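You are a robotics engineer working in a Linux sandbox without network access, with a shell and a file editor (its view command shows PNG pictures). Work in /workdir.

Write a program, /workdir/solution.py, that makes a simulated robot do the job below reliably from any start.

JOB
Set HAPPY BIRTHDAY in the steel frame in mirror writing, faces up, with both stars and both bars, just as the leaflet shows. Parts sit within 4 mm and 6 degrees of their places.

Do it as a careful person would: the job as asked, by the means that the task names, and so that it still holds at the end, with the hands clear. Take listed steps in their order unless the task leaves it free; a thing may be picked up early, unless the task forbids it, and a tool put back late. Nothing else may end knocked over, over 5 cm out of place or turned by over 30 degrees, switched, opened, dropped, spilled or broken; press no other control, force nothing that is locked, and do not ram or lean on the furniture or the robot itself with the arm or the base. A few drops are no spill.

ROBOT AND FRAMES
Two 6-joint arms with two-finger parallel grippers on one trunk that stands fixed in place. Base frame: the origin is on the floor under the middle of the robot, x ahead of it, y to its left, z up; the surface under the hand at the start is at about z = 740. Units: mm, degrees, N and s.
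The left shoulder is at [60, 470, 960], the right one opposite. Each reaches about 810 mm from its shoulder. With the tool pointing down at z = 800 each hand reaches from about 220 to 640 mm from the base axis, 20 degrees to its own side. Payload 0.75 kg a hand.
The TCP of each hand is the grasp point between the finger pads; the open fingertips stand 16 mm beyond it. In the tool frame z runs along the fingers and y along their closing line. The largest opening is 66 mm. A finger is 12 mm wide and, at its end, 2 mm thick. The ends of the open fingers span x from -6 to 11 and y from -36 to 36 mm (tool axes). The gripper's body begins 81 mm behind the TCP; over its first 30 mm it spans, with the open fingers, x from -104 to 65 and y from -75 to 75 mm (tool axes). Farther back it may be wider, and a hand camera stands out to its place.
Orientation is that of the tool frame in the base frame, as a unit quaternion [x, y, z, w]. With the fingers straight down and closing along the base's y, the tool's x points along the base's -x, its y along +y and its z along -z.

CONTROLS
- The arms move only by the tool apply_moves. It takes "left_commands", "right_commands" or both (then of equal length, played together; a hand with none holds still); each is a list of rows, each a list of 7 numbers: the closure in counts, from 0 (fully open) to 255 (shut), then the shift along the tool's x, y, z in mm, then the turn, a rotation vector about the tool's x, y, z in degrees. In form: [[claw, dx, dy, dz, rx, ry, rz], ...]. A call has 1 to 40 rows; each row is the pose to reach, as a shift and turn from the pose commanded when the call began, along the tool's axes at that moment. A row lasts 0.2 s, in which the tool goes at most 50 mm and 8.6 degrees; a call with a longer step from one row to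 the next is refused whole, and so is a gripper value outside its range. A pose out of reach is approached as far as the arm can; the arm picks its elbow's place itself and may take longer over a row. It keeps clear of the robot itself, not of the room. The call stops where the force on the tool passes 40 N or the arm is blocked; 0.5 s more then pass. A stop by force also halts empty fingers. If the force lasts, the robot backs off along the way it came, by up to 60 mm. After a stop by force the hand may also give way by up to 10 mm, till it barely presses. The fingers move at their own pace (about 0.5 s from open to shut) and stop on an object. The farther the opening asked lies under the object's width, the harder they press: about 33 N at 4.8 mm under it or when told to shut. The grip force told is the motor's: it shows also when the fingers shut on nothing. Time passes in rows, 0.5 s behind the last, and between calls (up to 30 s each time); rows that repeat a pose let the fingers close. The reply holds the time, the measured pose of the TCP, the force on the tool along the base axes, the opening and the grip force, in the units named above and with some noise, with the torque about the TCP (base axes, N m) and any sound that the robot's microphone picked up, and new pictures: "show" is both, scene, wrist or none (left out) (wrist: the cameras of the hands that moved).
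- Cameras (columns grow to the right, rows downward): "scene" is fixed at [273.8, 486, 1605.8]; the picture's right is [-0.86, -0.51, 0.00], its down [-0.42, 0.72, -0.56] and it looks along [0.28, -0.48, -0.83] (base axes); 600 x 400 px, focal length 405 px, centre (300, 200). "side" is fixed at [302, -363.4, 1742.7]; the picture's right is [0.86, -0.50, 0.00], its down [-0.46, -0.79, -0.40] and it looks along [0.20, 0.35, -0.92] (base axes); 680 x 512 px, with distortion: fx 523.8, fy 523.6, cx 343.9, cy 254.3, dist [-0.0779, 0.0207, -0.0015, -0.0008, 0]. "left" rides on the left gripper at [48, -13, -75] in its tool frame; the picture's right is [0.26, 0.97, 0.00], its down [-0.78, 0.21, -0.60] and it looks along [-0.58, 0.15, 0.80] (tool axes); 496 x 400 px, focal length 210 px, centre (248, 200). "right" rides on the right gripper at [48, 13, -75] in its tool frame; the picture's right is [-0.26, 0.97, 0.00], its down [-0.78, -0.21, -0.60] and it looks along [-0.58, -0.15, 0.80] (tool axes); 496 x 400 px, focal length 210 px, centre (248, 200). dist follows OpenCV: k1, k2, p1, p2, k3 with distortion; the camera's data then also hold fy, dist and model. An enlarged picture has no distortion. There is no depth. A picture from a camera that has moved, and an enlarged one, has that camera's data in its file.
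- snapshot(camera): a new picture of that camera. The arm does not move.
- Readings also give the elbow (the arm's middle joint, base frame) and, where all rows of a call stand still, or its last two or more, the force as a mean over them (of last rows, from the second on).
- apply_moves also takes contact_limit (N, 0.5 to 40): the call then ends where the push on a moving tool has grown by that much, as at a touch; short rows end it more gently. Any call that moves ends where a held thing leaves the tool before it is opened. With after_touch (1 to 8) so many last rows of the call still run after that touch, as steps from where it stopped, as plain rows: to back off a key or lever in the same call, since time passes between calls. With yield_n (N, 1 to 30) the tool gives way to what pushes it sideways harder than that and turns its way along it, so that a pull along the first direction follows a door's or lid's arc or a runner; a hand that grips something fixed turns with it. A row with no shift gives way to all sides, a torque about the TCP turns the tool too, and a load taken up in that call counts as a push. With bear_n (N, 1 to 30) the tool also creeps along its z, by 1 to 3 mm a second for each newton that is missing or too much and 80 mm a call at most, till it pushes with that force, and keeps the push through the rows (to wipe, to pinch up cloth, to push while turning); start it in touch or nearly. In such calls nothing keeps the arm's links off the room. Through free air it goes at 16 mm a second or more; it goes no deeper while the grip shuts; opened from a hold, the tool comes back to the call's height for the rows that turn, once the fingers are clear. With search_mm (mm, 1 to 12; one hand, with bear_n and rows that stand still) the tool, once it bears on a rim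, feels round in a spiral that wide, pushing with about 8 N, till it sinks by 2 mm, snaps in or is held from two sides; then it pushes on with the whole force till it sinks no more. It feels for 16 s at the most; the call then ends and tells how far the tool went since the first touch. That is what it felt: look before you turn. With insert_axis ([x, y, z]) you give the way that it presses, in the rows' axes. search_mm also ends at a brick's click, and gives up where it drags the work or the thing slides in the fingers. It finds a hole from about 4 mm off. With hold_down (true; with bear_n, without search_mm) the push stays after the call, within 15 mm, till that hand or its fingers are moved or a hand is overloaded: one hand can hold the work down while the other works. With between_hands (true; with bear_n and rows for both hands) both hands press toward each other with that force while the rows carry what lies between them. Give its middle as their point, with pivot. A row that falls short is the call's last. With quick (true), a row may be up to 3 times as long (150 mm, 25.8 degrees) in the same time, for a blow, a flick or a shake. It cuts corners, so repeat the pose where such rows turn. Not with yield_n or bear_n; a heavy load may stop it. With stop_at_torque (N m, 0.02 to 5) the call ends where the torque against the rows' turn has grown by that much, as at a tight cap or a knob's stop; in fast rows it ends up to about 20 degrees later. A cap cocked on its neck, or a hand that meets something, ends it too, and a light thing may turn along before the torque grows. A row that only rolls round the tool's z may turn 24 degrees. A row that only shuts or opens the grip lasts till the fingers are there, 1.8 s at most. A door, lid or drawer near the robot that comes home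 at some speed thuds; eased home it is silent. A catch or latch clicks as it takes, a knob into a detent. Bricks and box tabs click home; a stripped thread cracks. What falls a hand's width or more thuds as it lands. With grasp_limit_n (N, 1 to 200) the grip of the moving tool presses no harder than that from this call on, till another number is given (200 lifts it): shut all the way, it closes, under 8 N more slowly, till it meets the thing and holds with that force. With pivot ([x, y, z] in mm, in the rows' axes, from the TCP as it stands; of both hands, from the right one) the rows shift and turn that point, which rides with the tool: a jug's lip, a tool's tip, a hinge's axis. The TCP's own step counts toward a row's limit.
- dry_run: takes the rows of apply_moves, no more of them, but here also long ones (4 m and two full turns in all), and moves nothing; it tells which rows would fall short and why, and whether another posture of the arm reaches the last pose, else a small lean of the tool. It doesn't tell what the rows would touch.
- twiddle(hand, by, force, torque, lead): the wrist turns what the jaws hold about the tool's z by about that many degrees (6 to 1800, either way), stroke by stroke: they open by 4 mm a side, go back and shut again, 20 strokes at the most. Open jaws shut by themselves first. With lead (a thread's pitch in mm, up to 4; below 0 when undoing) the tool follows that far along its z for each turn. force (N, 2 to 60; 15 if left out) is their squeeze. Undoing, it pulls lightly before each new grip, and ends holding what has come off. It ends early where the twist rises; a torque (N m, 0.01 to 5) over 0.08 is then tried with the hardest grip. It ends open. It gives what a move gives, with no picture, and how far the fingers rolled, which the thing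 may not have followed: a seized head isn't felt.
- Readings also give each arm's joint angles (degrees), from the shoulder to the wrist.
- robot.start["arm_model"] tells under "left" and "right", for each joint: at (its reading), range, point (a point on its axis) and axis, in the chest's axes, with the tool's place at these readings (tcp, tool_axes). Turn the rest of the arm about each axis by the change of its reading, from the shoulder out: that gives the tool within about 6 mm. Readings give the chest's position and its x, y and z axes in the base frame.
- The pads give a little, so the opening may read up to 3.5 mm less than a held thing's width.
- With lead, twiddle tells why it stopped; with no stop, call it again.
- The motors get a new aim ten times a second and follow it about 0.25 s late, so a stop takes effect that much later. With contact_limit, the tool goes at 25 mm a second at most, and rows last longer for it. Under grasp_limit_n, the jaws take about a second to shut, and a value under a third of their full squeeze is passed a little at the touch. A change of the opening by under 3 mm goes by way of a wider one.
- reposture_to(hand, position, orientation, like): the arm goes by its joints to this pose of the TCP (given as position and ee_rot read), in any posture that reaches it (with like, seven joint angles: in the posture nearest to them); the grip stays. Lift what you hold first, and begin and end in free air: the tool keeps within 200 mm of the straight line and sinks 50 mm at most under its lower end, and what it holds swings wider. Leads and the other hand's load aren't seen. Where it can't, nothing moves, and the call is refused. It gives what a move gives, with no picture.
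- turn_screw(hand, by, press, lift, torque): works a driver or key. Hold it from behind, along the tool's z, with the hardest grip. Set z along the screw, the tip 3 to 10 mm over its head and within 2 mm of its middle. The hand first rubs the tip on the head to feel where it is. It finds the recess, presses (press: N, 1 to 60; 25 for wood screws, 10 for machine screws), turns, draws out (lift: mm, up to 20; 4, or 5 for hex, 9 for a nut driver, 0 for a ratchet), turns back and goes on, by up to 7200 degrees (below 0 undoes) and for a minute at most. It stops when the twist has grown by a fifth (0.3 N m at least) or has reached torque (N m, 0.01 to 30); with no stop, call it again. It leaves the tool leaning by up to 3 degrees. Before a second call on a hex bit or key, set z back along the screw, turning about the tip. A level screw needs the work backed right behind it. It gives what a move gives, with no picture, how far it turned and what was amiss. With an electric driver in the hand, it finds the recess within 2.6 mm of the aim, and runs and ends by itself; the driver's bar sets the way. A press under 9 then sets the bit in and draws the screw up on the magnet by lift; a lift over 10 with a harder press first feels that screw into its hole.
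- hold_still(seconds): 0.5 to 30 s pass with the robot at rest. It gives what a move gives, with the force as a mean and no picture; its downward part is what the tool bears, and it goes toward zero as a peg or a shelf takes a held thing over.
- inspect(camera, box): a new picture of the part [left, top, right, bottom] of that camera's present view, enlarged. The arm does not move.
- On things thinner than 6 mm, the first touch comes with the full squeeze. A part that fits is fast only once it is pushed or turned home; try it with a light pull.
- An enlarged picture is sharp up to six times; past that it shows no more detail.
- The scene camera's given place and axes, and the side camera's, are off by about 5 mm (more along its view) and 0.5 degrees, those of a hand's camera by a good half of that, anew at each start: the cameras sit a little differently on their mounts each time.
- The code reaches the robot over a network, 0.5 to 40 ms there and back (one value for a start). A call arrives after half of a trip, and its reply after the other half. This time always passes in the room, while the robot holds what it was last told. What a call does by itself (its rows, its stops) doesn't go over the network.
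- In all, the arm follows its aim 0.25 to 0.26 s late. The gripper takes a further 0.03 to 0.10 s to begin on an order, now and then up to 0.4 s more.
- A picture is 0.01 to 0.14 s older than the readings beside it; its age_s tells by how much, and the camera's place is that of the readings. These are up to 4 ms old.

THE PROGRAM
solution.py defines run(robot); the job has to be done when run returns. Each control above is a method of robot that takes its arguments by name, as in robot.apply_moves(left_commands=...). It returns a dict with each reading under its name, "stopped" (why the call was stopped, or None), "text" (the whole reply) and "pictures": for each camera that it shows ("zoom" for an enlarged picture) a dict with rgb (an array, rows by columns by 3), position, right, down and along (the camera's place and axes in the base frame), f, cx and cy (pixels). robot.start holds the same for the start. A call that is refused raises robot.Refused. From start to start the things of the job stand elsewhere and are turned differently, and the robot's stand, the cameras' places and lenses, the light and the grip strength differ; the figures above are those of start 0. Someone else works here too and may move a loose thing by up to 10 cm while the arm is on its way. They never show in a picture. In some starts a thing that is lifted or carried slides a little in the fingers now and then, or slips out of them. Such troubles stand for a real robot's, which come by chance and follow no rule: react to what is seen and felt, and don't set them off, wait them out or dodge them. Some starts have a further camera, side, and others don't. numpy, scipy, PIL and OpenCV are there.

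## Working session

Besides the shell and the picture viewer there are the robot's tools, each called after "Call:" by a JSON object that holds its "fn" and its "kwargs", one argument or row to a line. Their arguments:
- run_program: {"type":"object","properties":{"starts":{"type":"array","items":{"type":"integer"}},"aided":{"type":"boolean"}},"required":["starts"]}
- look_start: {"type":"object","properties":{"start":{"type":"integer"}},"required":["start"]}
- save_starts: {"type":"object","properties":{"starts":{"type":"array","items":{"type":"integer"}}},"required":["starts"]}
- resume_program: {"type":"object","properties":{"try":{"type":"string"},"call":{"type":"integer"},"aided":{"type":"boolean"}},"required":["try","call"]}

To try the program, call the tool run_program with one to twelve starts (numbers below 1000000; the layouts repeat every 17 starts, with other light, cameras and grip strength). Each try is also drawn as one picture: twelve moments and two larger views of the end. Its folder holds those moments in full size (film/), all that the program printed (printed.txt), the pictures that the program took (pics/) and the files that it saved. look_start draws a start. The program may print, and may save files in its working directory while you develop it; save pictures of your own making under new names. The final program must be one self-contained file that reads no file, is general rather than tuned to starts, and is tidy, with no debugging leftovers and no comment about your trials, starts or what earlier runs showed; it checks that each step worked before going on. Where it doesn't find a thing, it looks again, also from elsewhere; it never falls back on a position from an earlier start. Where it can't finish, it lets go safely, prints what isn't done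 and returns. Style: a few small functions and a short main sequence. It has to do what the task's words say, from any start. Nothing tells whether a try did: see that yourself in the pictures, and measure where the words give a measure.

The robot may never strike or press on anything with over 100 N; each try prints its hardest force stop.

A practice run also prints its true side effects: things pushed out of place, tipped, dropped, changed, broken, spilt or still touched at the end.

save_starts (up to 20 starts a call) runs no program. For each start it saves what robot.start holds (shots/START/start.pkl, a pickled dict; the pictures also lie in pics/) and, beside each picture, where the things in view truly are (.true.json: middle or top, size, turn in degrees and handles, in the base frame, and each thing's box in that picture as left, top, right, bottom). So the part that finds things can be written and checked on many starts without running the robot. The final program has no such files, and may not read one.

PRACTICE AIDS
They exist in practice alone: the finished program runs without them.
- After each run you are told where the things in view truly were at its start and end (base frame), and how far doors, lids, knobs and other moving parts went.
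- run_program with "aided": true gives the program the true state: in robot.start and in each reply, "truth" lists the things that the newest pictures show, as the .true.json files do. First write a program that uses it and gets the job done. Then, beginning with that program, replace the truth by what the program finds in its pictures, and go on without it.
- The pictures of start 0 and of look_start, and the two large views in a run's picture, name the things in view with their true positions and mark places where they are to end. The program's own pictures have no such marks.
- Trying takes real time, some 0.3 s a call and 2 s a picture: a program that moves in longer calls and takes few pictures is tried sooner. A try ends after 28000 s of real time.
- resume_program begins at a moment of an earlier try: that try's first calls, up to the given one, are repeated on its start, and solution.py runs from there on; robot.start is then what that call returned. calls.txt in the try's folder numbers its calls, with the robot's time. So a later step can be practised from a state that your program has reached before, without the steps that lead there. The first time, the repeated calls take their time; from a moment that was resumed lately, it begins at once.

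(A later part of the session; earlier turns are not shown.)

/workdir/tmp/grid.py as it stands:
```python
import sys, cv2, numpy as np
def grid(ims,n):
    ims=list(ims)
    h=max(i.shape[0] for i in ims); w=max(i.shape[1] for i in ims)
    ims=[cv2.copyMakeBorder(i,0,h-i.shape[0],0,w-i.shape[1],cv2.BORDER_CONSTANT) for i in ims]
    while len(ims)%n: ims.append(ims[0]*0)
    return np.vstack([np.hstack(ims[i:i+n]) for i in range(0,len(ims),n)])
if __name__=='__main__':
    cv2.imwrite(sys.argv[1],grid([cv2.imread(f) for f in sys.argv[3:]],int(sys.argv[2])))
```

View /workdir/tmp/g1.png

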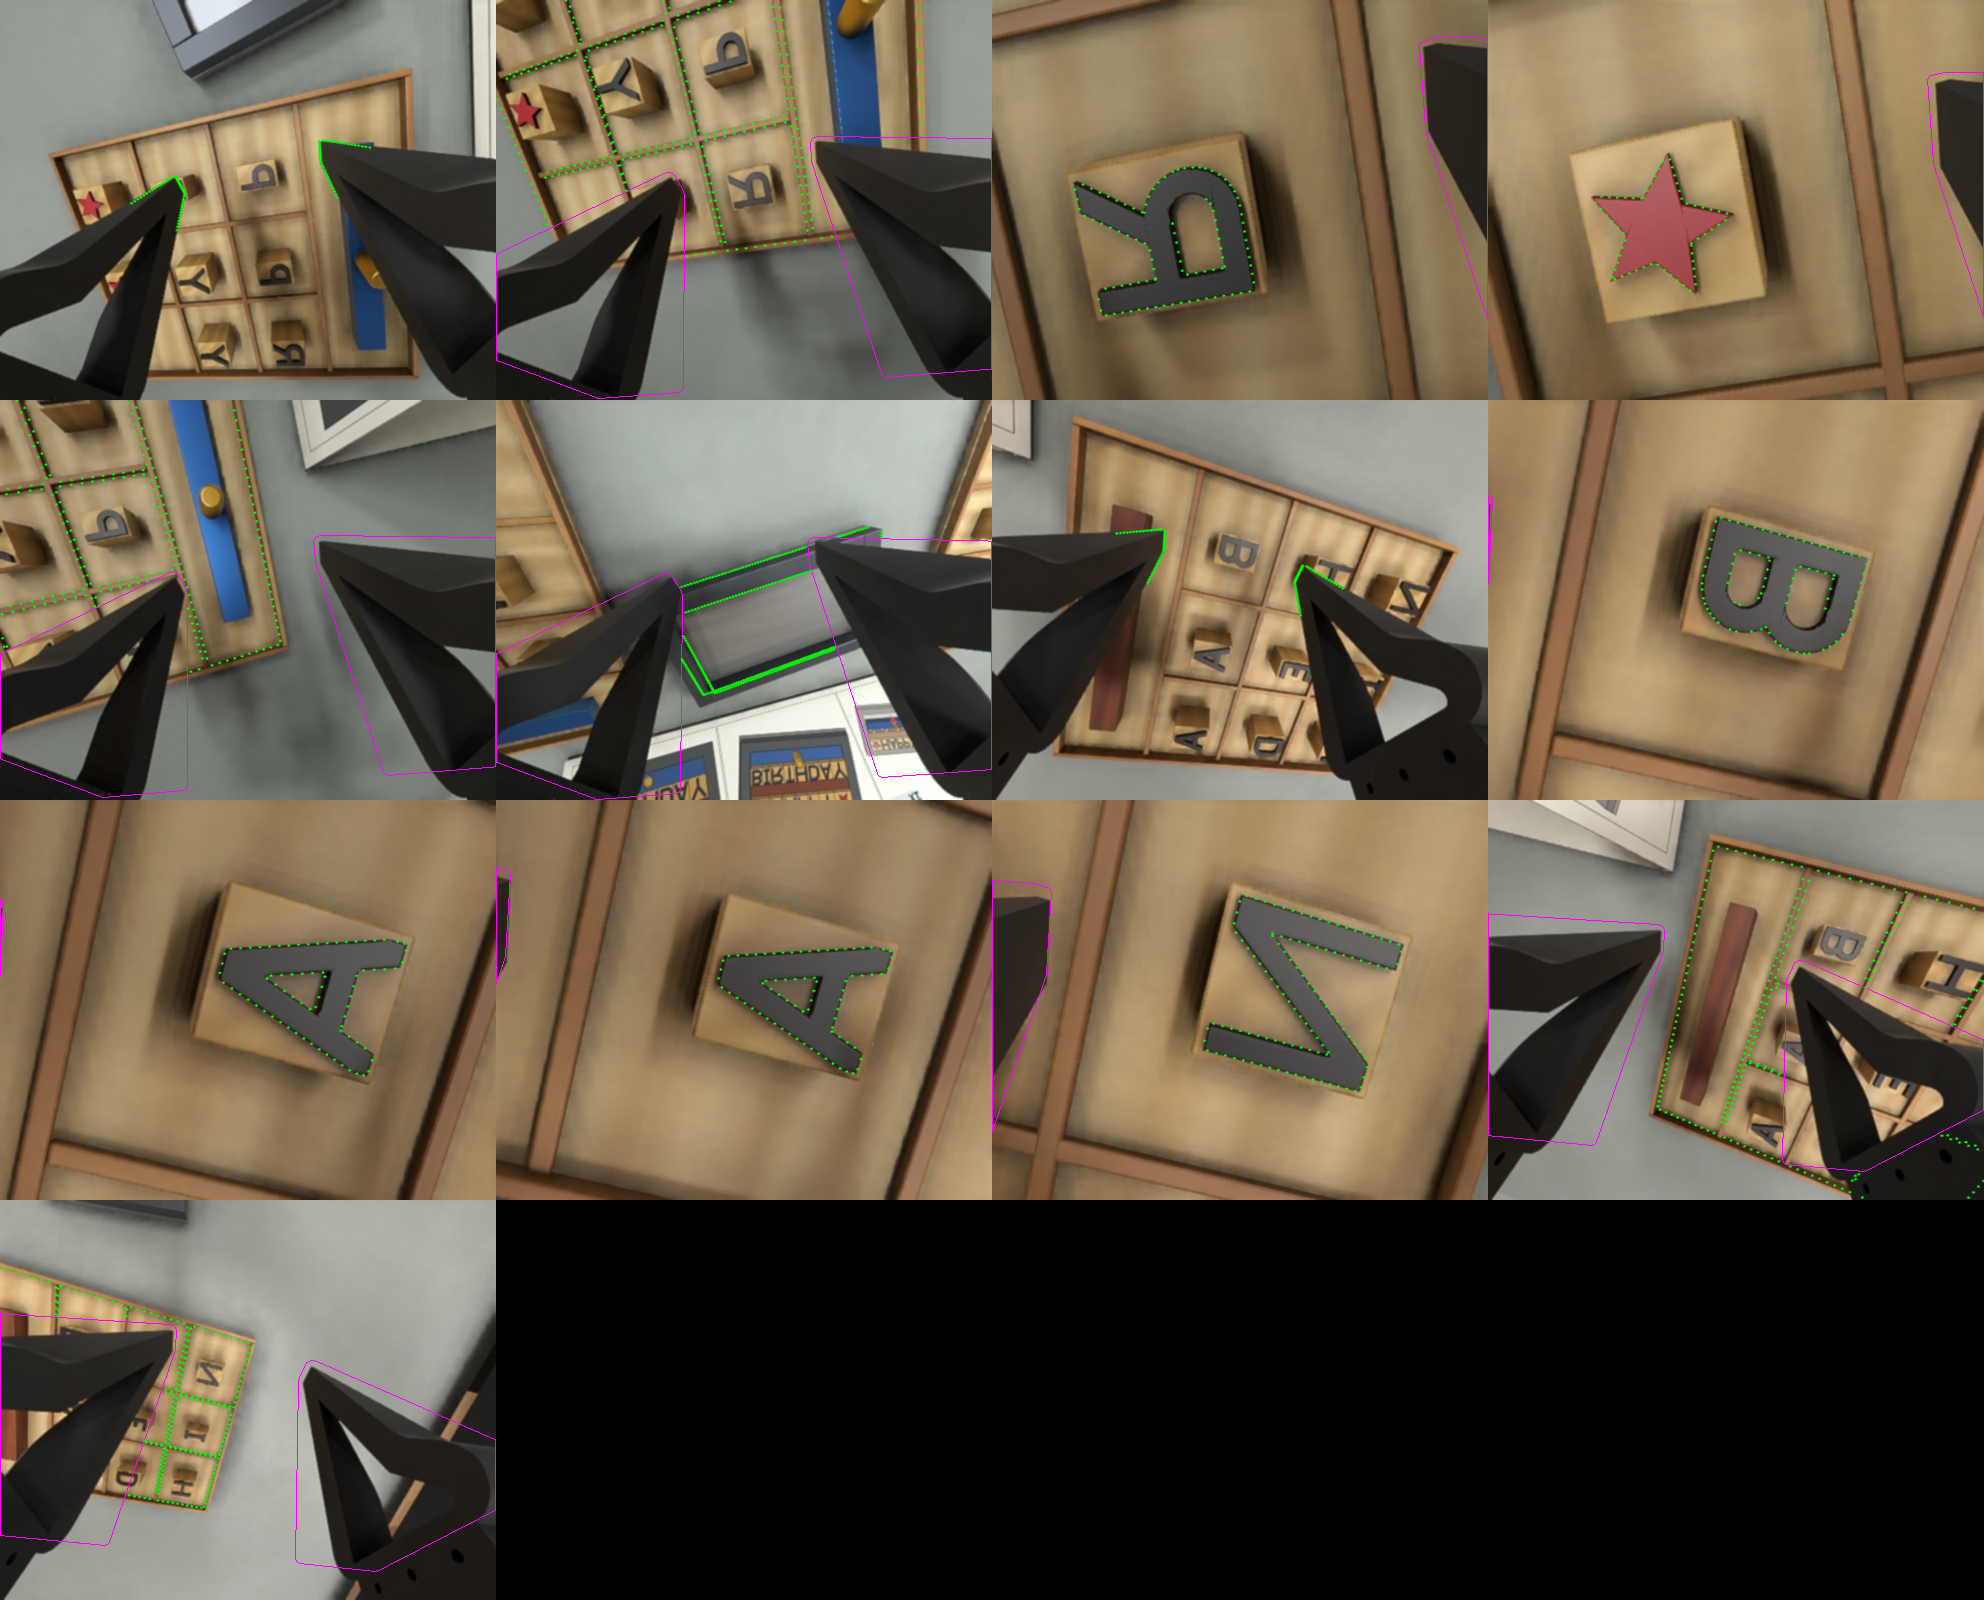

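```bash
cd /workdir; ls; ls dev tmp runs; cat dev/p1.py
```

```text
dev
pics
runs
shots
solution.py
start0
tmp
dev:
ba.py
base0.py
p1.py
p2.py
tools.py
vt.py

runs:
002_start16
003_start16
004_start16
005_start16
006_start16
007_start16

tmp:
a.py
g1.png
g2.png
grid.py
m.py
m2.py
m3.py
m4.py
m5.py
t1.py
views.pkl
"""Set HAPPY BIRTHDAY in the steel frame, in the order of the leaflet.

The frame is drawn to where both arms reach it. Each part is then found with a hand camera,
carried over, brought up against its neighbour and lowered along it. The arms' readings are
only good to some millimetres and degrees, so every look also corrects the hand's pose
against the type case or the frame. Units: mm and degrees. A thing's own axes: x to the right,
y away from the reader, z up from the middle of its underside.
"""
import itertools
from functools import lru_cache

import cv2
import numpy as np
from scipy.ndimage import maximum_filter1d
from scipy.spatial.transform import Rotation

TABLE = 740.0
CASE_FLOOR, FRAME_FLOOR = TABLE + 8, TABLE + 10
INNER_X, INNER_Y, WALL, WALL_HEIGHT = 78.65, 45.1, 15.0, 13.0
DEPTH, BODY, RELIEF = 25.2, 20.0, 3.0
WIDTHS = {"A": 20.5, "B": 18.4, "D": 19.6, "E": 15.5, "H": 21.5, "I": 12.1, "N": 23.3, "P": 17.6,
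          "R": 22.4, "T": 16.4, "Y": 24.3, "*": 26.9}
SIZES = {kind: (width, DEPTH, BODY) for kind, width in WIDTHS.items()}
SIZES.update(brown=(155.3, 17.5, 15.0), blue=(155.3, 19.5, 15.0))
KNOB_RADIUS, KNOB_TOP = 7.0, 39.0

# Weights on log red, green and blue in which a thing stands out from what lies round it.
INK = (-2.0, 0.0, 1.2)
RED = (3.0, -3.0, 0.0)
BLUE = (-1.0, 0.0, 1.0)
WOOD = (1.5, 0.0, -1.5)
STEEL = (-1.5, -2.5, 3.0)
DARK = (-0.3, -0.4, -0.3)


class Trouble(Exception):
    """A step that could not be done."""


# ---------------------------------------------------------------- poses

def pose(position=(0, 0, 0), rotation=np.eye(3)):
    result = np.eye(4)
    result[:3, :3], result[:3, 3] = rotation, position
    return result


def shift(x=0.0, y=0.0, z=0.0):
    return pose((x, y, z))


def turn(axes, *angles):
    return pose(rotation=Rotation.from_euler(axes, angles if len(angles) > 1 else angles[0], degrees=True).as_matrix())


def twist(vector):
    """The pose for a shift and a rotation vector."""
    return pose(vector[:3], Rotation.from_rotvec(vector[3:], degrees=True).as_matrix())


def untwist(motion):
    return np.r_[motion[:3, 3], Rotation.from_matrix(motion[:3, :3]).as_rotvec(degrees=True)]


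def inverse(place):
    return pose(-place[:3, :3].T @ place[:3, 3], place[:3, :3].T)


def carry(place, points):
    return np.asarray(points, float) @ place[:3, :3].T + place[:3, 3]


def upright(x, y, z, yaw):
    return shift(x, y, z) @ turn("z", yaw)


def yaw_of(place):
    return np.degrees(np.arctan2(place[1, 0], place[0, 0]))


def lean_of(place):
    return np.degrees(np.arccos(np.clip(place[2, 2], -1, 1)))


def wrap(angle, period=360):
    return (angle + period / 2) % period - period / 2


def difference(goal, place):
    """The shift and the turn, along the base axes, that take place to goal."""
    return untwist(pose(goal[:3, 3] - place[:3, 3], goal[:3, :3] @ place[:3, :3].T))


def moved(place, step):
    """The pose after a shift and a turn about its own origin, along the base axes."""
    return pose(place[:3, 3] + step[:3], twist(step)[:3, :3] @ place[:3, :3])


# ---------------------------------------------------------------- shapes
# An outline has a row for each point on an edge: place (3), outward normal (3), direction of
# the edge (3), height of the side wall under it (1) and the colour weights of the thing (3).

def edge(start, end, outward, drop, colour, spacing=2.5):
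    start, end = np.asarray(start, float), np.asarray(end, float)
    length = np.linalg.norm(end - start)
    count = max(2, int(length / spacing))
    points = start + np.outer((np.arange(count) + 0.5) / count, end - start)
    return np.c_[points, np.tile(np.r_[outward, (end - start) / length, drop, colour], (count, 1))]


def rectangle(left, right, near, far, top, drop, colour, hollow=False, spacing=2.5):
    corners = [(left, near, top), (right, near, top), (right, far, top), (left, far, top)]
    normals = np.array([(0, -1, 0), (1, 0, 0), (0, 1, 0), (-1, 0, 0)]) * (-1 if hollow else 1)
    return np.vstack([edge(corners[i], corners[(i + 1) % 4], normals[i], drop, colour, spacing) for i in range(4)])


def placed(outline, place):
    rotation = place[:3, :3].T
    return np.c_[carry(place, outline[:, :3]), outline[:, 3:6] @ rotation, outline[:, 6:9] @ rotation, outline[:, 9:]]


def bowl(stem, left, top, bottom, radius):
    """The middle line of a stroke that runs from a stem round to the left and back."""
    quarter = np.radians(np.arange(90, 181, 10))
    arc = radius * np.c_[1 + np.cos(quarter), np.sin(quarter) - 1]
    return [(stem, top), *(arc + (left, top)), *(arc[::-1] * (1, -1) + (left, bottom)), (stem, bottom)]


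def stem(x):
    return [(x, -13), (x, 13)]


def beam(y, left=-13, right=13):
    return [(left, y), (right, y)]


STROKES = {
    "A": [[(-8.3, -13), (0, 11), (8.3, -13)], beam(-4, -5, 5)],
    "B": [stem(6), bowl(6, -5.15, 9.25, 0.5, 4.37), bowl(6, -6, 0.5, -9.25, 4.87)],
    "D": [stem(6.6), bowl(6.6, -6.6, 9.25, -9.25, 6.1)],
    "E": [stem(4.55), beam(9.25), beam(-9.25), beam(0, -2.2)],
    "H": [stem(-7.55), stem(7.55), beam(0.2)],
    "I": [stem(0), beam(9.25), beam(-9.25)],
    "N": [stem(-8.5), stem(8.5), [(-8, -11), (8, 11)]],
    "P": [stem(5.55), bowl(5.55, -5.6, 9.25, -1.05, 5.15)],
    "R": [stem(8), bowl(8, -6.95, 9.25, -0.5, 4.87), [(0, -0.5), (-8.8, -13)]],
    "T": [stem(0), beam(9.25)],
    "Y": [[(-10, 13), (0, -0.6), (10, 13)], [(0, -0.6), (0, -13)]],
}


@lru_cache(None)
def glyph(kind):
    """The raised face of a block as a mask of 32 by 32 mm, at 10 px a mm."""
    def pixels(points):
        return np.int32(np.round((np.array(points) * (10, -10) + 159.5) * 16))

    mask = np.zeros((320, 320), np.uint8)
    if kind == "*":
        angles, radii = np.radians(90 + 36 * np.arange(10)), np.tile([11.0, 5.0], 5)
        return cv2.fillPoly(mask, [pixels(np.c_[radii * np.cos(angles), radii * np.sin(angles) - 0.7])], 1, shift=4)
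    cv2.polylines(mask, [pixels(stroke) for stroke in STROKES[kind]], False, 1, 34, shift=4)
    along = abs(np.arange(320) - 159.5) / 10
    return mask * np.uint8(np.outer(along < 11, along < WIDTHS[kind] / 2 - 1.45))


@lru_cache(None)
def glyph_outline(kind):
    rows = []
    for contour in cv2.findContours(glyph(kind), cv2.RETR_LIST, cv2.CHAIN_APPROX_NONE)[0]:
        corners = (cv2.approxPolyDP(contour, 1.5, True)[:, 0] - 159.5) / (10, -10)
        for start, end in zip(corners, np.roll(corners, -1, axis=0)):
            length = np.linalg.norm(end - start)
            if length > 1.5:
                outward = (end[1] - start[1]) / length, (start[0] - end[0]) / length, 0
                rows.append(edge((*start, BODY + RELIEF), (*end, BODY + RELIEF), outward, RELIEF,
                                 RED if kind == "*" else INK, spacing=1.2))
    return np.vstack(rows)


def body_outline(kind):
    width, depth, height = SIZES[kind]
    colour = {"brown": RED, "blue": BLUE}.get(kind, WOOD)
    sides = rectangle(-width / 2, width / 2, -depth / 2, depth / 2, height, height, colour)
    if kind in WIDTHS:
        return sides
    ends = rectangle(-width / 2, width / 2, -depth / 2, depth / 2, height, height, colour, spacing=0.8)
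    return np.vstack([sides, ends[ends[:, 3] != 0]])


def part_outline(kind):
    return glyph_outline(kind) if kind in WIDTHS else body_outline(kind)


def case_outline():
    """The compartments of a type case: their floors are lighter than the dividers round them."""
    columns, rows = [(-111.3, -37), (-33, 33), (37, 111.3)], [(2, 60), (-60, -2), (-127.2, -64)]
    cells = [(*column, *row) for column in columns for row in rows] + [(-111.3, 111.3, 64, 125.6)]
    outline = np.vstack([rectangle(*cell, 3.0, 3.0, RED, hollow=True, spacing=6) for cell in cells])
    rim = (abs(outline[:, 0]) > 111) | (abs(outline[:, 1]) > 125.5)
    outline[rim, 2] = outline[rim, 9] = 7.2
    return outline


def frame_outline():
    x, y = INNER_X, INNER_Y
    return np.vstack([rectangle(-x, x, -y, y, WALL_HEIGHT, WALL_HEIGHT, STEEL, hollow=True),
                      rectangle(-x - WALL, x + WALL, -y - WALL, y + WALL, WALL_HEIGHT, WALL_HEIGHT, STEEL)])


def solid(kind, place):
    """A part as a box that hides what lies behind it: its pose and two opposite corners."""
    width, depth, height = SIZES[kind]
    return place, np.array([-width / 2, -depth / 2, 0]), np.array([width / 2, depth / 2, height])


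def walls(frame):
    x, y, top = INNER_X, INNER_Y, WALL_HEIGHT
    spans = [(-x - WALL, -y, -x, y), (x, -y, x + WALL, y), (-x, -y - WALL, x, -y), (-x, y, x, y + WALL)]
    return [(frame, np.array([a, b, 0]), np.array([c, d, top])) for a, b, c, d in spans]


def fingertip_outline(opening):
    """The edges of both fingers near their ends, from the point midway between the tips."""
    rows = []
    for side in (-1, 1):
        y = side * opening / 2
        rows += [edge((5, y, 0), (-5, y, 0), (0, -side * 0.5, 1), 0, DARK, 0.7),
                 edge((-5, y, 0), (-9.6, y, -22), (-1, -side * 0.5, 0), 0, DARK, 1.5),
                 edge((5, y + side * 1.4, 0), (8.4, y + side * 10.6, -22), (0.5, side * 0.2, 0.5), 0, DARK, 1.5)]
    return np.vstack(rows)


FINGER = np.array([(x, y, z) for z, xs, ys in [(0, (-5, 5), (0, 1.5)), (-45, (-15, 12), (0, 21)), (-66, (-42, 22), (0, 32))]
                   for x in xs for y in ys], float)
```

```bash
cd /workdir; cat dev/p2.py; cat dev/vt.py; cat tmp/t1.py
```

```text
# ---------------------------------------------------------------- seeing

class View:
    """A picture with the pose of its camera and a mask of the pixels that the fingers cover."""

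    def __init__(self, picture, correction=np.eye(4)):
        axes = np.stack([picture["right"], picture["down"], picture["along"]], axis=1)
        self.eye = correction @ pose(picture["position"], Rotation.from_matrix(axes).as_matrix())
        self.focal, self.centre = picture["f"], np.array([picture["cx"], picture["cy"]]) - 0.5
        rgb = np.float32(picture["rgb"])
        if picture.get("dist") is not None:
            lens = np.array([[self.focal, 0, self.centre[0]], [0, self.focal, self.centre[1]], [0, 0, 1]])
            rgb = cv2.undistort(rgb, lens, np.asarray(picture["dist"], float))
        self.log = np.log(cv2.GaussianBlur(rgb, (0, 0), 0.8) + 25)
        self.covered = np.zeros(rgb.shape[:2], np.uint8)

    def pixels(self, points):
        local = carry(inverse(self.eye), points)
        return local[..., :2] / np.maximum(local[..., 2:], 1.0) * self.focal + self.centre

    def cover(self, points):
        hull = cv2.convexHull(np.int32(self.pixels(points)))
        cv2.fillConvexPoly(self.covered, hull, 1)
        cv2.polylines(self.covered, [hull], True, 1, 7)

    def shows(self, pixels):
        covered = cv2.remap(self.covered, np.float32(pixels), None, cv2.INTER_NEAREST, borderValue=1)
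        return covered == 0

    def sample(self, pixels):
        return cv2.remap(self.log, np.float32(pixels), None, cv2.INTER_LINEAR, borderMode=cv2.BORDER_REPLICATE)

    def plan(self, place, half, scale):
        """The xy plane of a pose as seen from straight above, and where the picture shows it."""
        steps = (np.arange(2 * int(half * scale)) + 0.5) / scale - int(half * scale) / scale
        x, y = np.meshgrid(steps, -steps)
        pixels = self.pixels(carry(place, np.stack([x, y, 0 * x], axis=-1)))
        return self.sample(pixels), self.shows(pixels)


def hidden(points, eye, solids):
    """Which points have a box between them and the camera."""
    result = np.zeros(len(points), bool)
    for place, low, high in solids:
        local = carry(inverse(place), points)
        rays = carry(inverse(place), eye) - local + 1e-9
        first, second = (low + 0.2 - local) / rays, (high - 0.2 - local) / rays
        enter, leave = np.minimum(first, second).max(axis=1), np.maximum(first, second).min(axis=1)
        result |= (enter < leave) & (leave > 0)
    return result


def silhouette(view, outline, solids):
    """The visible points of an outline: places, pixels, outward normals in the picture, colours."""
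    eye = view.eye[:3, 3]
    facing = np.sum(outline[:, 3:6] * (eye - outline[:, :3]), axis=1) > 0
    points = outline[:, :3] + np.cross(outline[:, 6:9], outline[:, 3:6]) * (facing * outline[:, 9])[:, None]
    pixels = view.pixels(points)
    along = view.pixels(points + outline[:, 6:9]) - pixels
    normals = along[:, ::-1] * (1, -1) / np.maximum(np.linalg.norm(along, axis=1, keepdims=True), 1e-6)
    normals *= np.sign(np.sum(normals * (view.pixels(points + outline[:, 3:6]) - pixels), axis=1, keepdims=True))
    seen = view.shows(pixels[None])[0] & ~hidden(points + 0.5 * outline[:, 3:6], eye, solids)
    return points[seen], pixels[seen], normals[seen], outline[seen, 10:]


def edges_near(view, pixels, normals, colours, reach):
    """Across each point: how clear an edge of its colour lies at each pixel, and exactly where."""
    steps = np.arange(-reach - 2, reach + 3)
    across = pixels[:, None] + normals[:, None] * steps[:, None]
    along = (normals[:, ::-1] * (1, -1))[:, None]
    level = np.einsum("ijk,ik->ij", sum(view.sample(across + along * k) for k in (-1.5, 0, 1.5)) / 3, colours)
    fall = level[:, :-2] - level[:, 2:]
    before, middle, after = fall[:, :-2], fall[:, 1:-1], fall[:, 2:]
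    peak = (middle > before) & (middle >= after) & (middle > 0.03) & view.shows(across[:, 2:-2])
    offsets = steps[2:-2] + peak * 0.5 * (before - after) / np.minimum(before - 2 * middle + after, -1e-6)
    return peak * middle ** 2 / (middle ** 2 + 0.15 ** 2), offsets


def best_guess(clearness, slopes, free):
    """The motion, in units of its spread, that lays most points on edges, by a narrowing random search."""
    random, reach = np.random.default_rng(0), clearness.shape[1] // 2
    mean, cover, rows = np.zeros(6), np.diag(free * 1.3 ** 2), np.arange(len(slopes))
    for count in (3000, 800, 600, 400, 400):
        guesses = random.multivariate_normal(mean, cover, count)
        tolerance = np.sqrt(np.mean(np.sum(slopes @ cover * slopes, axis=1))) / 4
        blunt = maximum_filter1d(clearness, 2 * int(tolerance + 1) + 1, axis=1)
        scores = blunt[rows, np.clip(np.rint(guesses @ slopes.T).astype(int) + reach, 0, 2 * reach)].mean(axis=1)
        best = guesses[np.argsort(0.004 * np.sum(guesses ** 2, axis=1) - scores)[:20]]
        mean, cover = best[:8].mean(axis=0), 1.2 * np.cov(best.T) + 0.03 * cover
    return mean


def fit(view, outline, pivot, spread, solids=()):
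    """Lay an outline on its edges in a picture.

    spread tells how far off it may be, as a shift and a turn in the axes of pivot. Returns the
    motion that brings it there and the share of its visible points that then lie on an edge.
    """
    spread, state, share = np.asarray(spread, float), np.zeros(6), 0.0
    for stage in range(4):
        motion = pivot @ twist(state * spread) @ inverse(pivot)
        points, pixels, normals, colours = silhouette(view, placed(outline, motion), solids)
        if len(points) < 20:
            return np.eye(4), 0.0
        nudges = [pivot @ twist((state + step) * spread) @ inverse(motion @ pivot) for step in 0.01 * np.eye(6)]
        slopes = np.stack([np.sum((view.pixels(carry(m, points)) - pixels) * normals, axis=1) for m in nudges], 1) * 100
        doubt = np.sqrt(np.mean(np.sum(slopes ** 2, axis=1)))
        reach = int(np.clip(3.5 * doubt, 6, 120)) if stage == 0 else 8
        clearness, offsets = edges_near(view, pixels, normals, colours, reach)
        some = slice(None, None, 1 + len(points) // 400)
        step = best_guess(clearness[some], slopes[some], spread > 0) if stage == 0 else np.zeros(6)
        for blur in [(3, 2), (3, 2.2, 1.6), (1.6, 1.2), (1.1, 1.0, 0.9)][stage]:
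            weights = clearness * np.exp(-0.5 * ((offsets - (slopes @ step)[:, None]) / blur) ** 2)
            total = weights.sum(axis=1)
            trust = slopes.T * total / (total + 0.15) / 2.0 ** 2
            targets = np.sum(weights * offsets, axis=1) / np.maximum(total, 1e-9)
            step = np.linalg.solve(trust @ slopes + np.eye(6), trust @ targets - state)
        state += step
        share = np.mean(np.any((clearness > 0.15) & (abs(offsets - (slopes @ step)[:, None]) < 1.6), axis=1))
    return pivot @ twist(state * spread) @ inverse(pivot), share


import sys, pickle, time; sys.path.insert(0,'/workdir/dev'); sys.path.insert(0,'/workdir/tmp')
from grid import grid
import numpy as np, cv2
np.set_printoptions(precision=2,suppress=True,linewidth=200)
for f in ('p1','p2'): exec(open(f'/workdir/dev/{f}.py').read())
def overlay(view,outline,solids=(),im=None,col=(0,255,0)):
    if im is None:
        im=np.clip(np.exp(view.log)-25,0,255).astype(np.uint8)
        cv2.drawContours(im,cv2.findContours(view.covered,cv2.RETR_LIST,cv2.CHAIN_APPROX_NONE)[0],-1,(255,0,255),1)
    _,px,n,_=silhouette(view,outline,solids)
    for u in px: cv2.circle(im,(int(u[0]*16),int(u[1]*16)),11,col,-1,cv2.LINE_AA,4)
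    return im
def save(f,im): cv2.imwrite(f,np.ascontiguousarray(im[...,::-1]))
exec(open('/workdir/dev/vt.py').read())
out=pickle.load(open('/workdir/runs/007_start16/out.pkl','rb'))
TR={'left':upright(539.8+31,222.1,748,-90.2),'right':upright(527.1+31,-299.1-1.2,748,-92.3)}
CASE={'left':'AABDEHHIN','right':'PPRTYY**'}
ims=[];tips={}
for i,(side,p,q,J,pic,zs,P) in enumerate(out):
    T=pose(p,Rotation.from_quat(q).as_matrix())
    if side not in tips:
        v=View(pic); tip=T@shift(3,0,14); o=placed(fingertip_outline(66),tip)
        m,s=fit(v,o,tip,[3,3,3,.3,.3,.3]); tips[side]=inverse(T)@m@tip; print('tip',untwist(tips[side]),s); ims.append(overlay(v,placed(o,m)))
    def mk(pic,corr=np.eye(4)):
        v=View(pic,corr)
        for sg in(-1,1): v.cover(carry(corr@T@tips[side],FINGER*(1,sg,1)+(0,sg*33,0)))
        return v
    v=mk(pic); t=time.time()
    if 16<=i<19:
        C=upright(603,-57,750,-80.3); o=placed(frame_outline(),C); sol=walls(C)
    else:
        C=TR[side]; parts=[(k,C@shift((j%3-1)*70,31-62*(j//3))) for j,k in enumerate(CASE[side])]+[('brown' if side=='left' else 'blue',C@shift(0,93.3))]
        o=placed(case_outline(),C); sol=[solid(*x) for x in parts]
    m,s=fit(v,o,pose(p),[6,6,4,3,3,2.5],sol); corr=inverse(m)
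    v=mk(pic,corr); m,s=fit(v,o,pose(p),[2,2,2,1,1,1],sol); corr=inverse(m)@corr; v=mk(pic,corr)
    msg=f'{i} {side} {p} {difference(corr@T,T)} {s:.2f} {time.time()-t:.2f}s'
    if i in(2,9,18,28,33): ims.append(overlay(v,o,sol))
    if len(zs)==1:
        k,pl=min(parts,key=lambda x:np.linalg.norm(x[1][:2,3]-P[0][:2])); z=mk(zs[0],corr)
        o=placed(glyph_outline(k),pl); pv=pl@shift(0,0,22)
        m,s=fit(z,o,pv,[3,3,3,3,3,4]); msg+=f' {k} {untwist(inverse(pv)@m@pv)} {s:.2f}'
        if i in(2,6,19,20,21,25): ims.append(overlay(z,placed(o,m)))
    print(msg)
save('/workdir/tmp/g1.png',grid(ims,4))
```

```bash
cd /workdir; cat dev/base0.py; cat solution.py | tail -80
```

```text
import numpy as np, pickle, os, time
from scipy.spatial.transform import Rotation as Rot
np.set_printoptions(precision=2,suppress=True,linewidth=200)
DOWN=Rot.from_quat([0,1,0,0])
def ori(yaw=0,pitch=0,roll=0):
    return Rot.from_euler('z',yaw,degrees=True)*DOWN*Rot.from_euler('yx',[pitch,roll],degrees=True)
class Arm:
    def __init__(s,robot,side):
        s.robot=robot;s.side=side;s.r=robot.start
        s.cp=s.p.copy();s.cR=s.R;s.claw=0
    @property
    def p(s): return np.array(s.r[s.side+'_position'],float)
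    @property
    def R(s): return Rot.from_quat(s.r[s.side+'_ee_rot'])
    def rows(s,p,R,step=40,turn=7,hold=0):
        d=s.cR.inv().apply(np.array(p,float)-s.cp); w=(s.cR.inv()*R).as_rotvec(degrees=True)
        n=int(max(1,np.ceil(np.linalg.norm(d)/step),np.ceil(np.linalg.norm(w)/turn)))
        rows=[[s.claw,*(d*k/n),*(w*k/n)] for k in range(1,n+1)]
        rows+= [rows[-1]]*hold
        return [[float(x) for x in r] for r in rows]
    def go(s,p=None,R=None,claw=None,step=40,turn=7,hold=0,tag='',**kw):
        if p is None: p=s.cp
        if R is None: R=s.cR
        if claw is not None: s.claw=claw
        t=time.time()
        s.r=s.robot.apply_moves(**{s.side+'_commands':s.rows(p,R,step,turn,hold)},**kw)
        s.cp=np.array(p,float);s.cR=R
        print(tag,s.side,'cmd',s.cp,'err',s.p-s.cp,'rot',(s.R*s.cR.inv()).as_rotvec(degrees=True),'F',s.r[s.side+'_wrist_force'],'w',s.r[s.side+'_width'],s.r[s.side+'_grip_force'],'J',s.r[s.side+'_joint angles'],s.r['stopped'],'t',s.r['clock'],round(time.time()-t,2))
        return s.r
LOG=open('log.txt','w')
_print=print
def print(*a): _print(*a,file=LOG,flush=True)
def project(pic,P):
    d=np.atleast_2d(P)-pic['position']
    z=d@pic['along']
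    return np.stack([pic['cx']+pic['f']*(d@pic['right'])/z,pic['cy']+pic['f']*(d@pic['down'])/z],-1)
def zoom(robot,cam,P,w):
    pic=robot.start['pictures'][cam]
    u,v=project(pic,P)[0]; H,W=pic['rgb'].shape[:2]; h=w*H/W
    return robot.inspect(camera=cam,box=[int(u-w/2),int(v-h/2),int(u+w/2),int(v+h/2)])
def shoulder(side): return np.array([60,470 if side=='left' else -470,960.])
def fk(side,q):
    a=Rot.from_euler('ZY',[q[0],q[1]],degrees=True); b=Rot.from_euler('ZY',[q[0],q[1]+q[2]],degrees=True)
    R=b*Rot.from_euler('XYX',q[3:],degrees=True)*Rot.from_euler('y',90,degrees=True)
    return shoulder(side)+a.apply([60,0,300])+b.apply([300,0,0])+R.apply([0,0,200]),R
def ik(side,p,R):
    w=np.array(p)-R.apply([0,0,200])-shoulder(side)
    r=np.hypot(w[0],w[1]); d=np.hypot(r,w[2]); L=np.hypot(60,300)
    up=np.degrees(np.arctan2(w[2],r))
    a=np.degrees(np.arccos(np.clip((L*L+d*d-300**2)/(2*L*d),-1,1))); b=np.degrees(np.arccos(np.clip((300**2+d*d-L*L)/(600*d),-1,1)))
    q0=np.degrees(np.arctan2(w[1],w[0])); q1=90-(up+a)-np.degrees(np.arctan2(60,300)); q2=b-up-q1
    W=Rot.from_euler('ZY',[q0,q1+q2],degrees=True).inv()*R*Rot.from_euler('y',-90,degrees=True)
    return np.array([q0,q1,q2,*W.as_euler('XYX',degrees=True)])
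def handzoom(a,P,w):
    pic=a.r['pictures'][a.side]
    u,v=project(pic,P)[0]; H,W=pic['rgb'].shape[:2]; h=w*H/W
    u=np.clip(u,w/2,W-w/2); v=np.clip(v,h/2,H-h/2)
    return a.robot.inspect(camera=a.side,box=[int(u-w/2),int(v-h/2),int(u+w/2),int(v+h/2)])
DOWN=Rot.from_quat([0,1,0,0])
def ori(yaw=0,pitch=0,roll=0):
    return Rot.from_euler('z',yaw,degrees=True)*DOWN*Rot.from_euler('yx',[pitch,roll],degrees=True)
class Arm:
    def __init__(s,robot,side):
        s.robot=robot;s.side=side;s.r=robot.start
        s.cp=s.p.copy();s.cR=s.R;s.claw=0
    @property
    def p(s): return np.array(s.r[s.side+'_position'],float)
    @property
    def R(s): return Rot.from_quat(s.r[s.side+'_ee_rot'])
    def rows(s,p,R,step=40,turn=7,hold=0):
        d=s.cR.inv().apply(np.array(p,float)-s.cp); w=(s.cR.inv()*R).as_rotvec(degrees=True)
        n=int(max(1,np.ceil(np.linalg.norm(d)/step),np.ceil(np.linalg.norm(w)/turn)))
        rows=[[s.claw,*(d*k/n),*(w*k/n)] for k in range(1,n+1)]
        rows+= [rows[-1]]*hold
        return [[float(x) for x in r] for r in rows]
    def go(s,p=None,R=None,claw=None,step=40,turn=7,hold=0,tag='',**kw):
        if p is None: p=s.cp
        if R is None: R=s.cR
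        if claw is not None: s.claw=claw
        t=time.time()
        s.r=s.robot.apply_moves(**{s.side+'_commands':s.rows(p,R,step,turn,hold)},**kw)
        s.cp=np.array(p,float);s.cR=R
        print(tag,s.side,'cmd',s.cp,'err',s.p-s.cp,'rot',(s.R*s.cR.inv()).as_rotvec(degrees=True),'F',s.r[s.side+'_wrist_force'],'w',s.r[s.side+'_width'],s.r[s.side+'_grip_force'],'J',s.r[s.side+'_joint angles'],s.r['stopped'],'t',s.r['clock'],round(time.time()-t,2))
        return s.r
LOG=open('log.txt','w')
_print=print
def print(*a): _print(*a,file=LOG,flush=True)
def project(pic,P):
    d=np.atleast_2d(P)-pic['position']
    z=d@pic['along']
    return np.stack([pic['cx']+pic['f']*(d@pic['right'])/z,pic['cy']+pic['f']*(d@pic['down'])/z],-1)
def zoom(robot,cam,P,w):
    pic=robot.start['pictures'][cam]
    u,v=project(pic,P)[0]; H,W=pic['rgb'].shape[:2]; h=w*H/W
    return robot.inspect(camera=cam,box=[int(u-w/2),int(v-h/2),int(u+w/2),int(v+h/2)])
def shoulder(side): return np.array([60,470 if side=='left' else -470,960.])
def fk(side,q):
    a=Rot.from_euler('ZY',[q[0],q[1]],degrees=True); b=Rot.from_euler('ZY',[q[0],q[1]+q[2]],degrees=True)
    R=b*Rot.from_euler('XYX',q[3:],degrees=True)*Rot.from_euler('y',90,degrees=True)
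    return shoulder(side)+a.apply([60,0,300])+b.apply([300,0,0])+R.apply([0,0,200]),R
def ik(side,p,R):
    w=np.array(p)-R.apply([0,0,200])-shoulder(side)
    r=np.hypot(w[0],w[1]); d=np.hypot(r,w[2]); L=np.hypot(60,300)
    up=np.degrees(np.arctan2(w[2],r))
    a=np.degrees(np.arccos(np.clip((L*L+d*d-300**2)/(2*L*d),-1,1))); b=np.degrees(np.arccos(np.clip((300**2+d*d-L*L)/(600*d),-1,1)))
    q0=np.degrees(np.arctan2(w[1],w[0])); q1=90-(up+a)-np.degrees(np.arctan2(60,300)); q2=b-up-q1
    W=Rot.from_euler('ZY',[q0,q1+q2],degrees=True).inv()*R*Rot.from_euler('y',-90,degrees=True)
    return np.array([q0,q1,q2,*W.as_euler('XYX',degrees=True)])
def handzoom(a,P,w):
    pic=a.r['pictures'][a.side]
    u,v=project(pic,P)[0]; H,W=pic['rgb'].shape[:2]; h=w*H/W
    u=np.clip(u,w/2,W-w/2); v=np.clip(v,h/2,H-h/2)
    return a.robot.inspect(camera=a.side,box=[int(u-w/2),int(v-h/2),int(u+w/2),int(v+h/2)])
def run(robot):
    out=[]
    def shot(a,P,w):
        out.append((a.side,a.p,a.R.as_quat(),a.r[a.side+'_joint angles'],a.r['pictures'][a.side],[handzoom(a,Q,w)['pictures']['zoom'] for Q in P],P))
    for side,s,rows in (('right',-1,[(591,-232,-70),(529,-229,-70),(467,-227,-70)]),('left',1,[(602,152,70),(540,152,70),(478,152,70)])):
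        a=Arm(robot,side)
        a.go([400,s*350,950],ori(90*s,20))
        for x,y,dy in rows:
            for k in range(3):
                P=np.array([x+(-2.6*k if s<0 else 0),y+dy*k,768.])
                a.go(P+[0,0,45],ori(90*s,20),show='wrist',hold=2)
                shot(a,[P+[8,0,0]],124)
        P=np.array([660,222 if s>0 else -303,765.])
        for dy in (-50,50):
            a.go(P+[-10,dy,60],ori(90*s,20,18*s),show='wrist',hold=2)
            shot(a,[P+[0,dy*1.3,0],P],165)
        for d,R in (([-140,0,120],ori(0,0)),([-140,0,150],ori(0,25)),([-140,0,150],ori(90*s,0)),([-200,-s*100,150],ori(90*s,20)),([-200,s*100,100],ori(45*s,10))):
            a.go(P+d,R,show='wrist',hold=2); shot(a,[],0)
        if s<0:
            a.go([480,-200,900],ori(0,0))
            for P,R in (([540,-120,850],ori(20,0)),([560,-130,830],ori(-80,25)),([590,-110,820],ori(-80,25,-10))):
                a.go(P,R,show='wrist',hold=2)
                shot(a,[np.array([603,-57,760])+Rot.from_euler('z',10,degrees=True).apply([*d,0]) for d in ((45,78),(45,-78),(-45,78),(-45,-78))],124)
        a.go([400,s*350,980],ori(0))
    pickle.dump(out,open('out.pkl','wb'))
```

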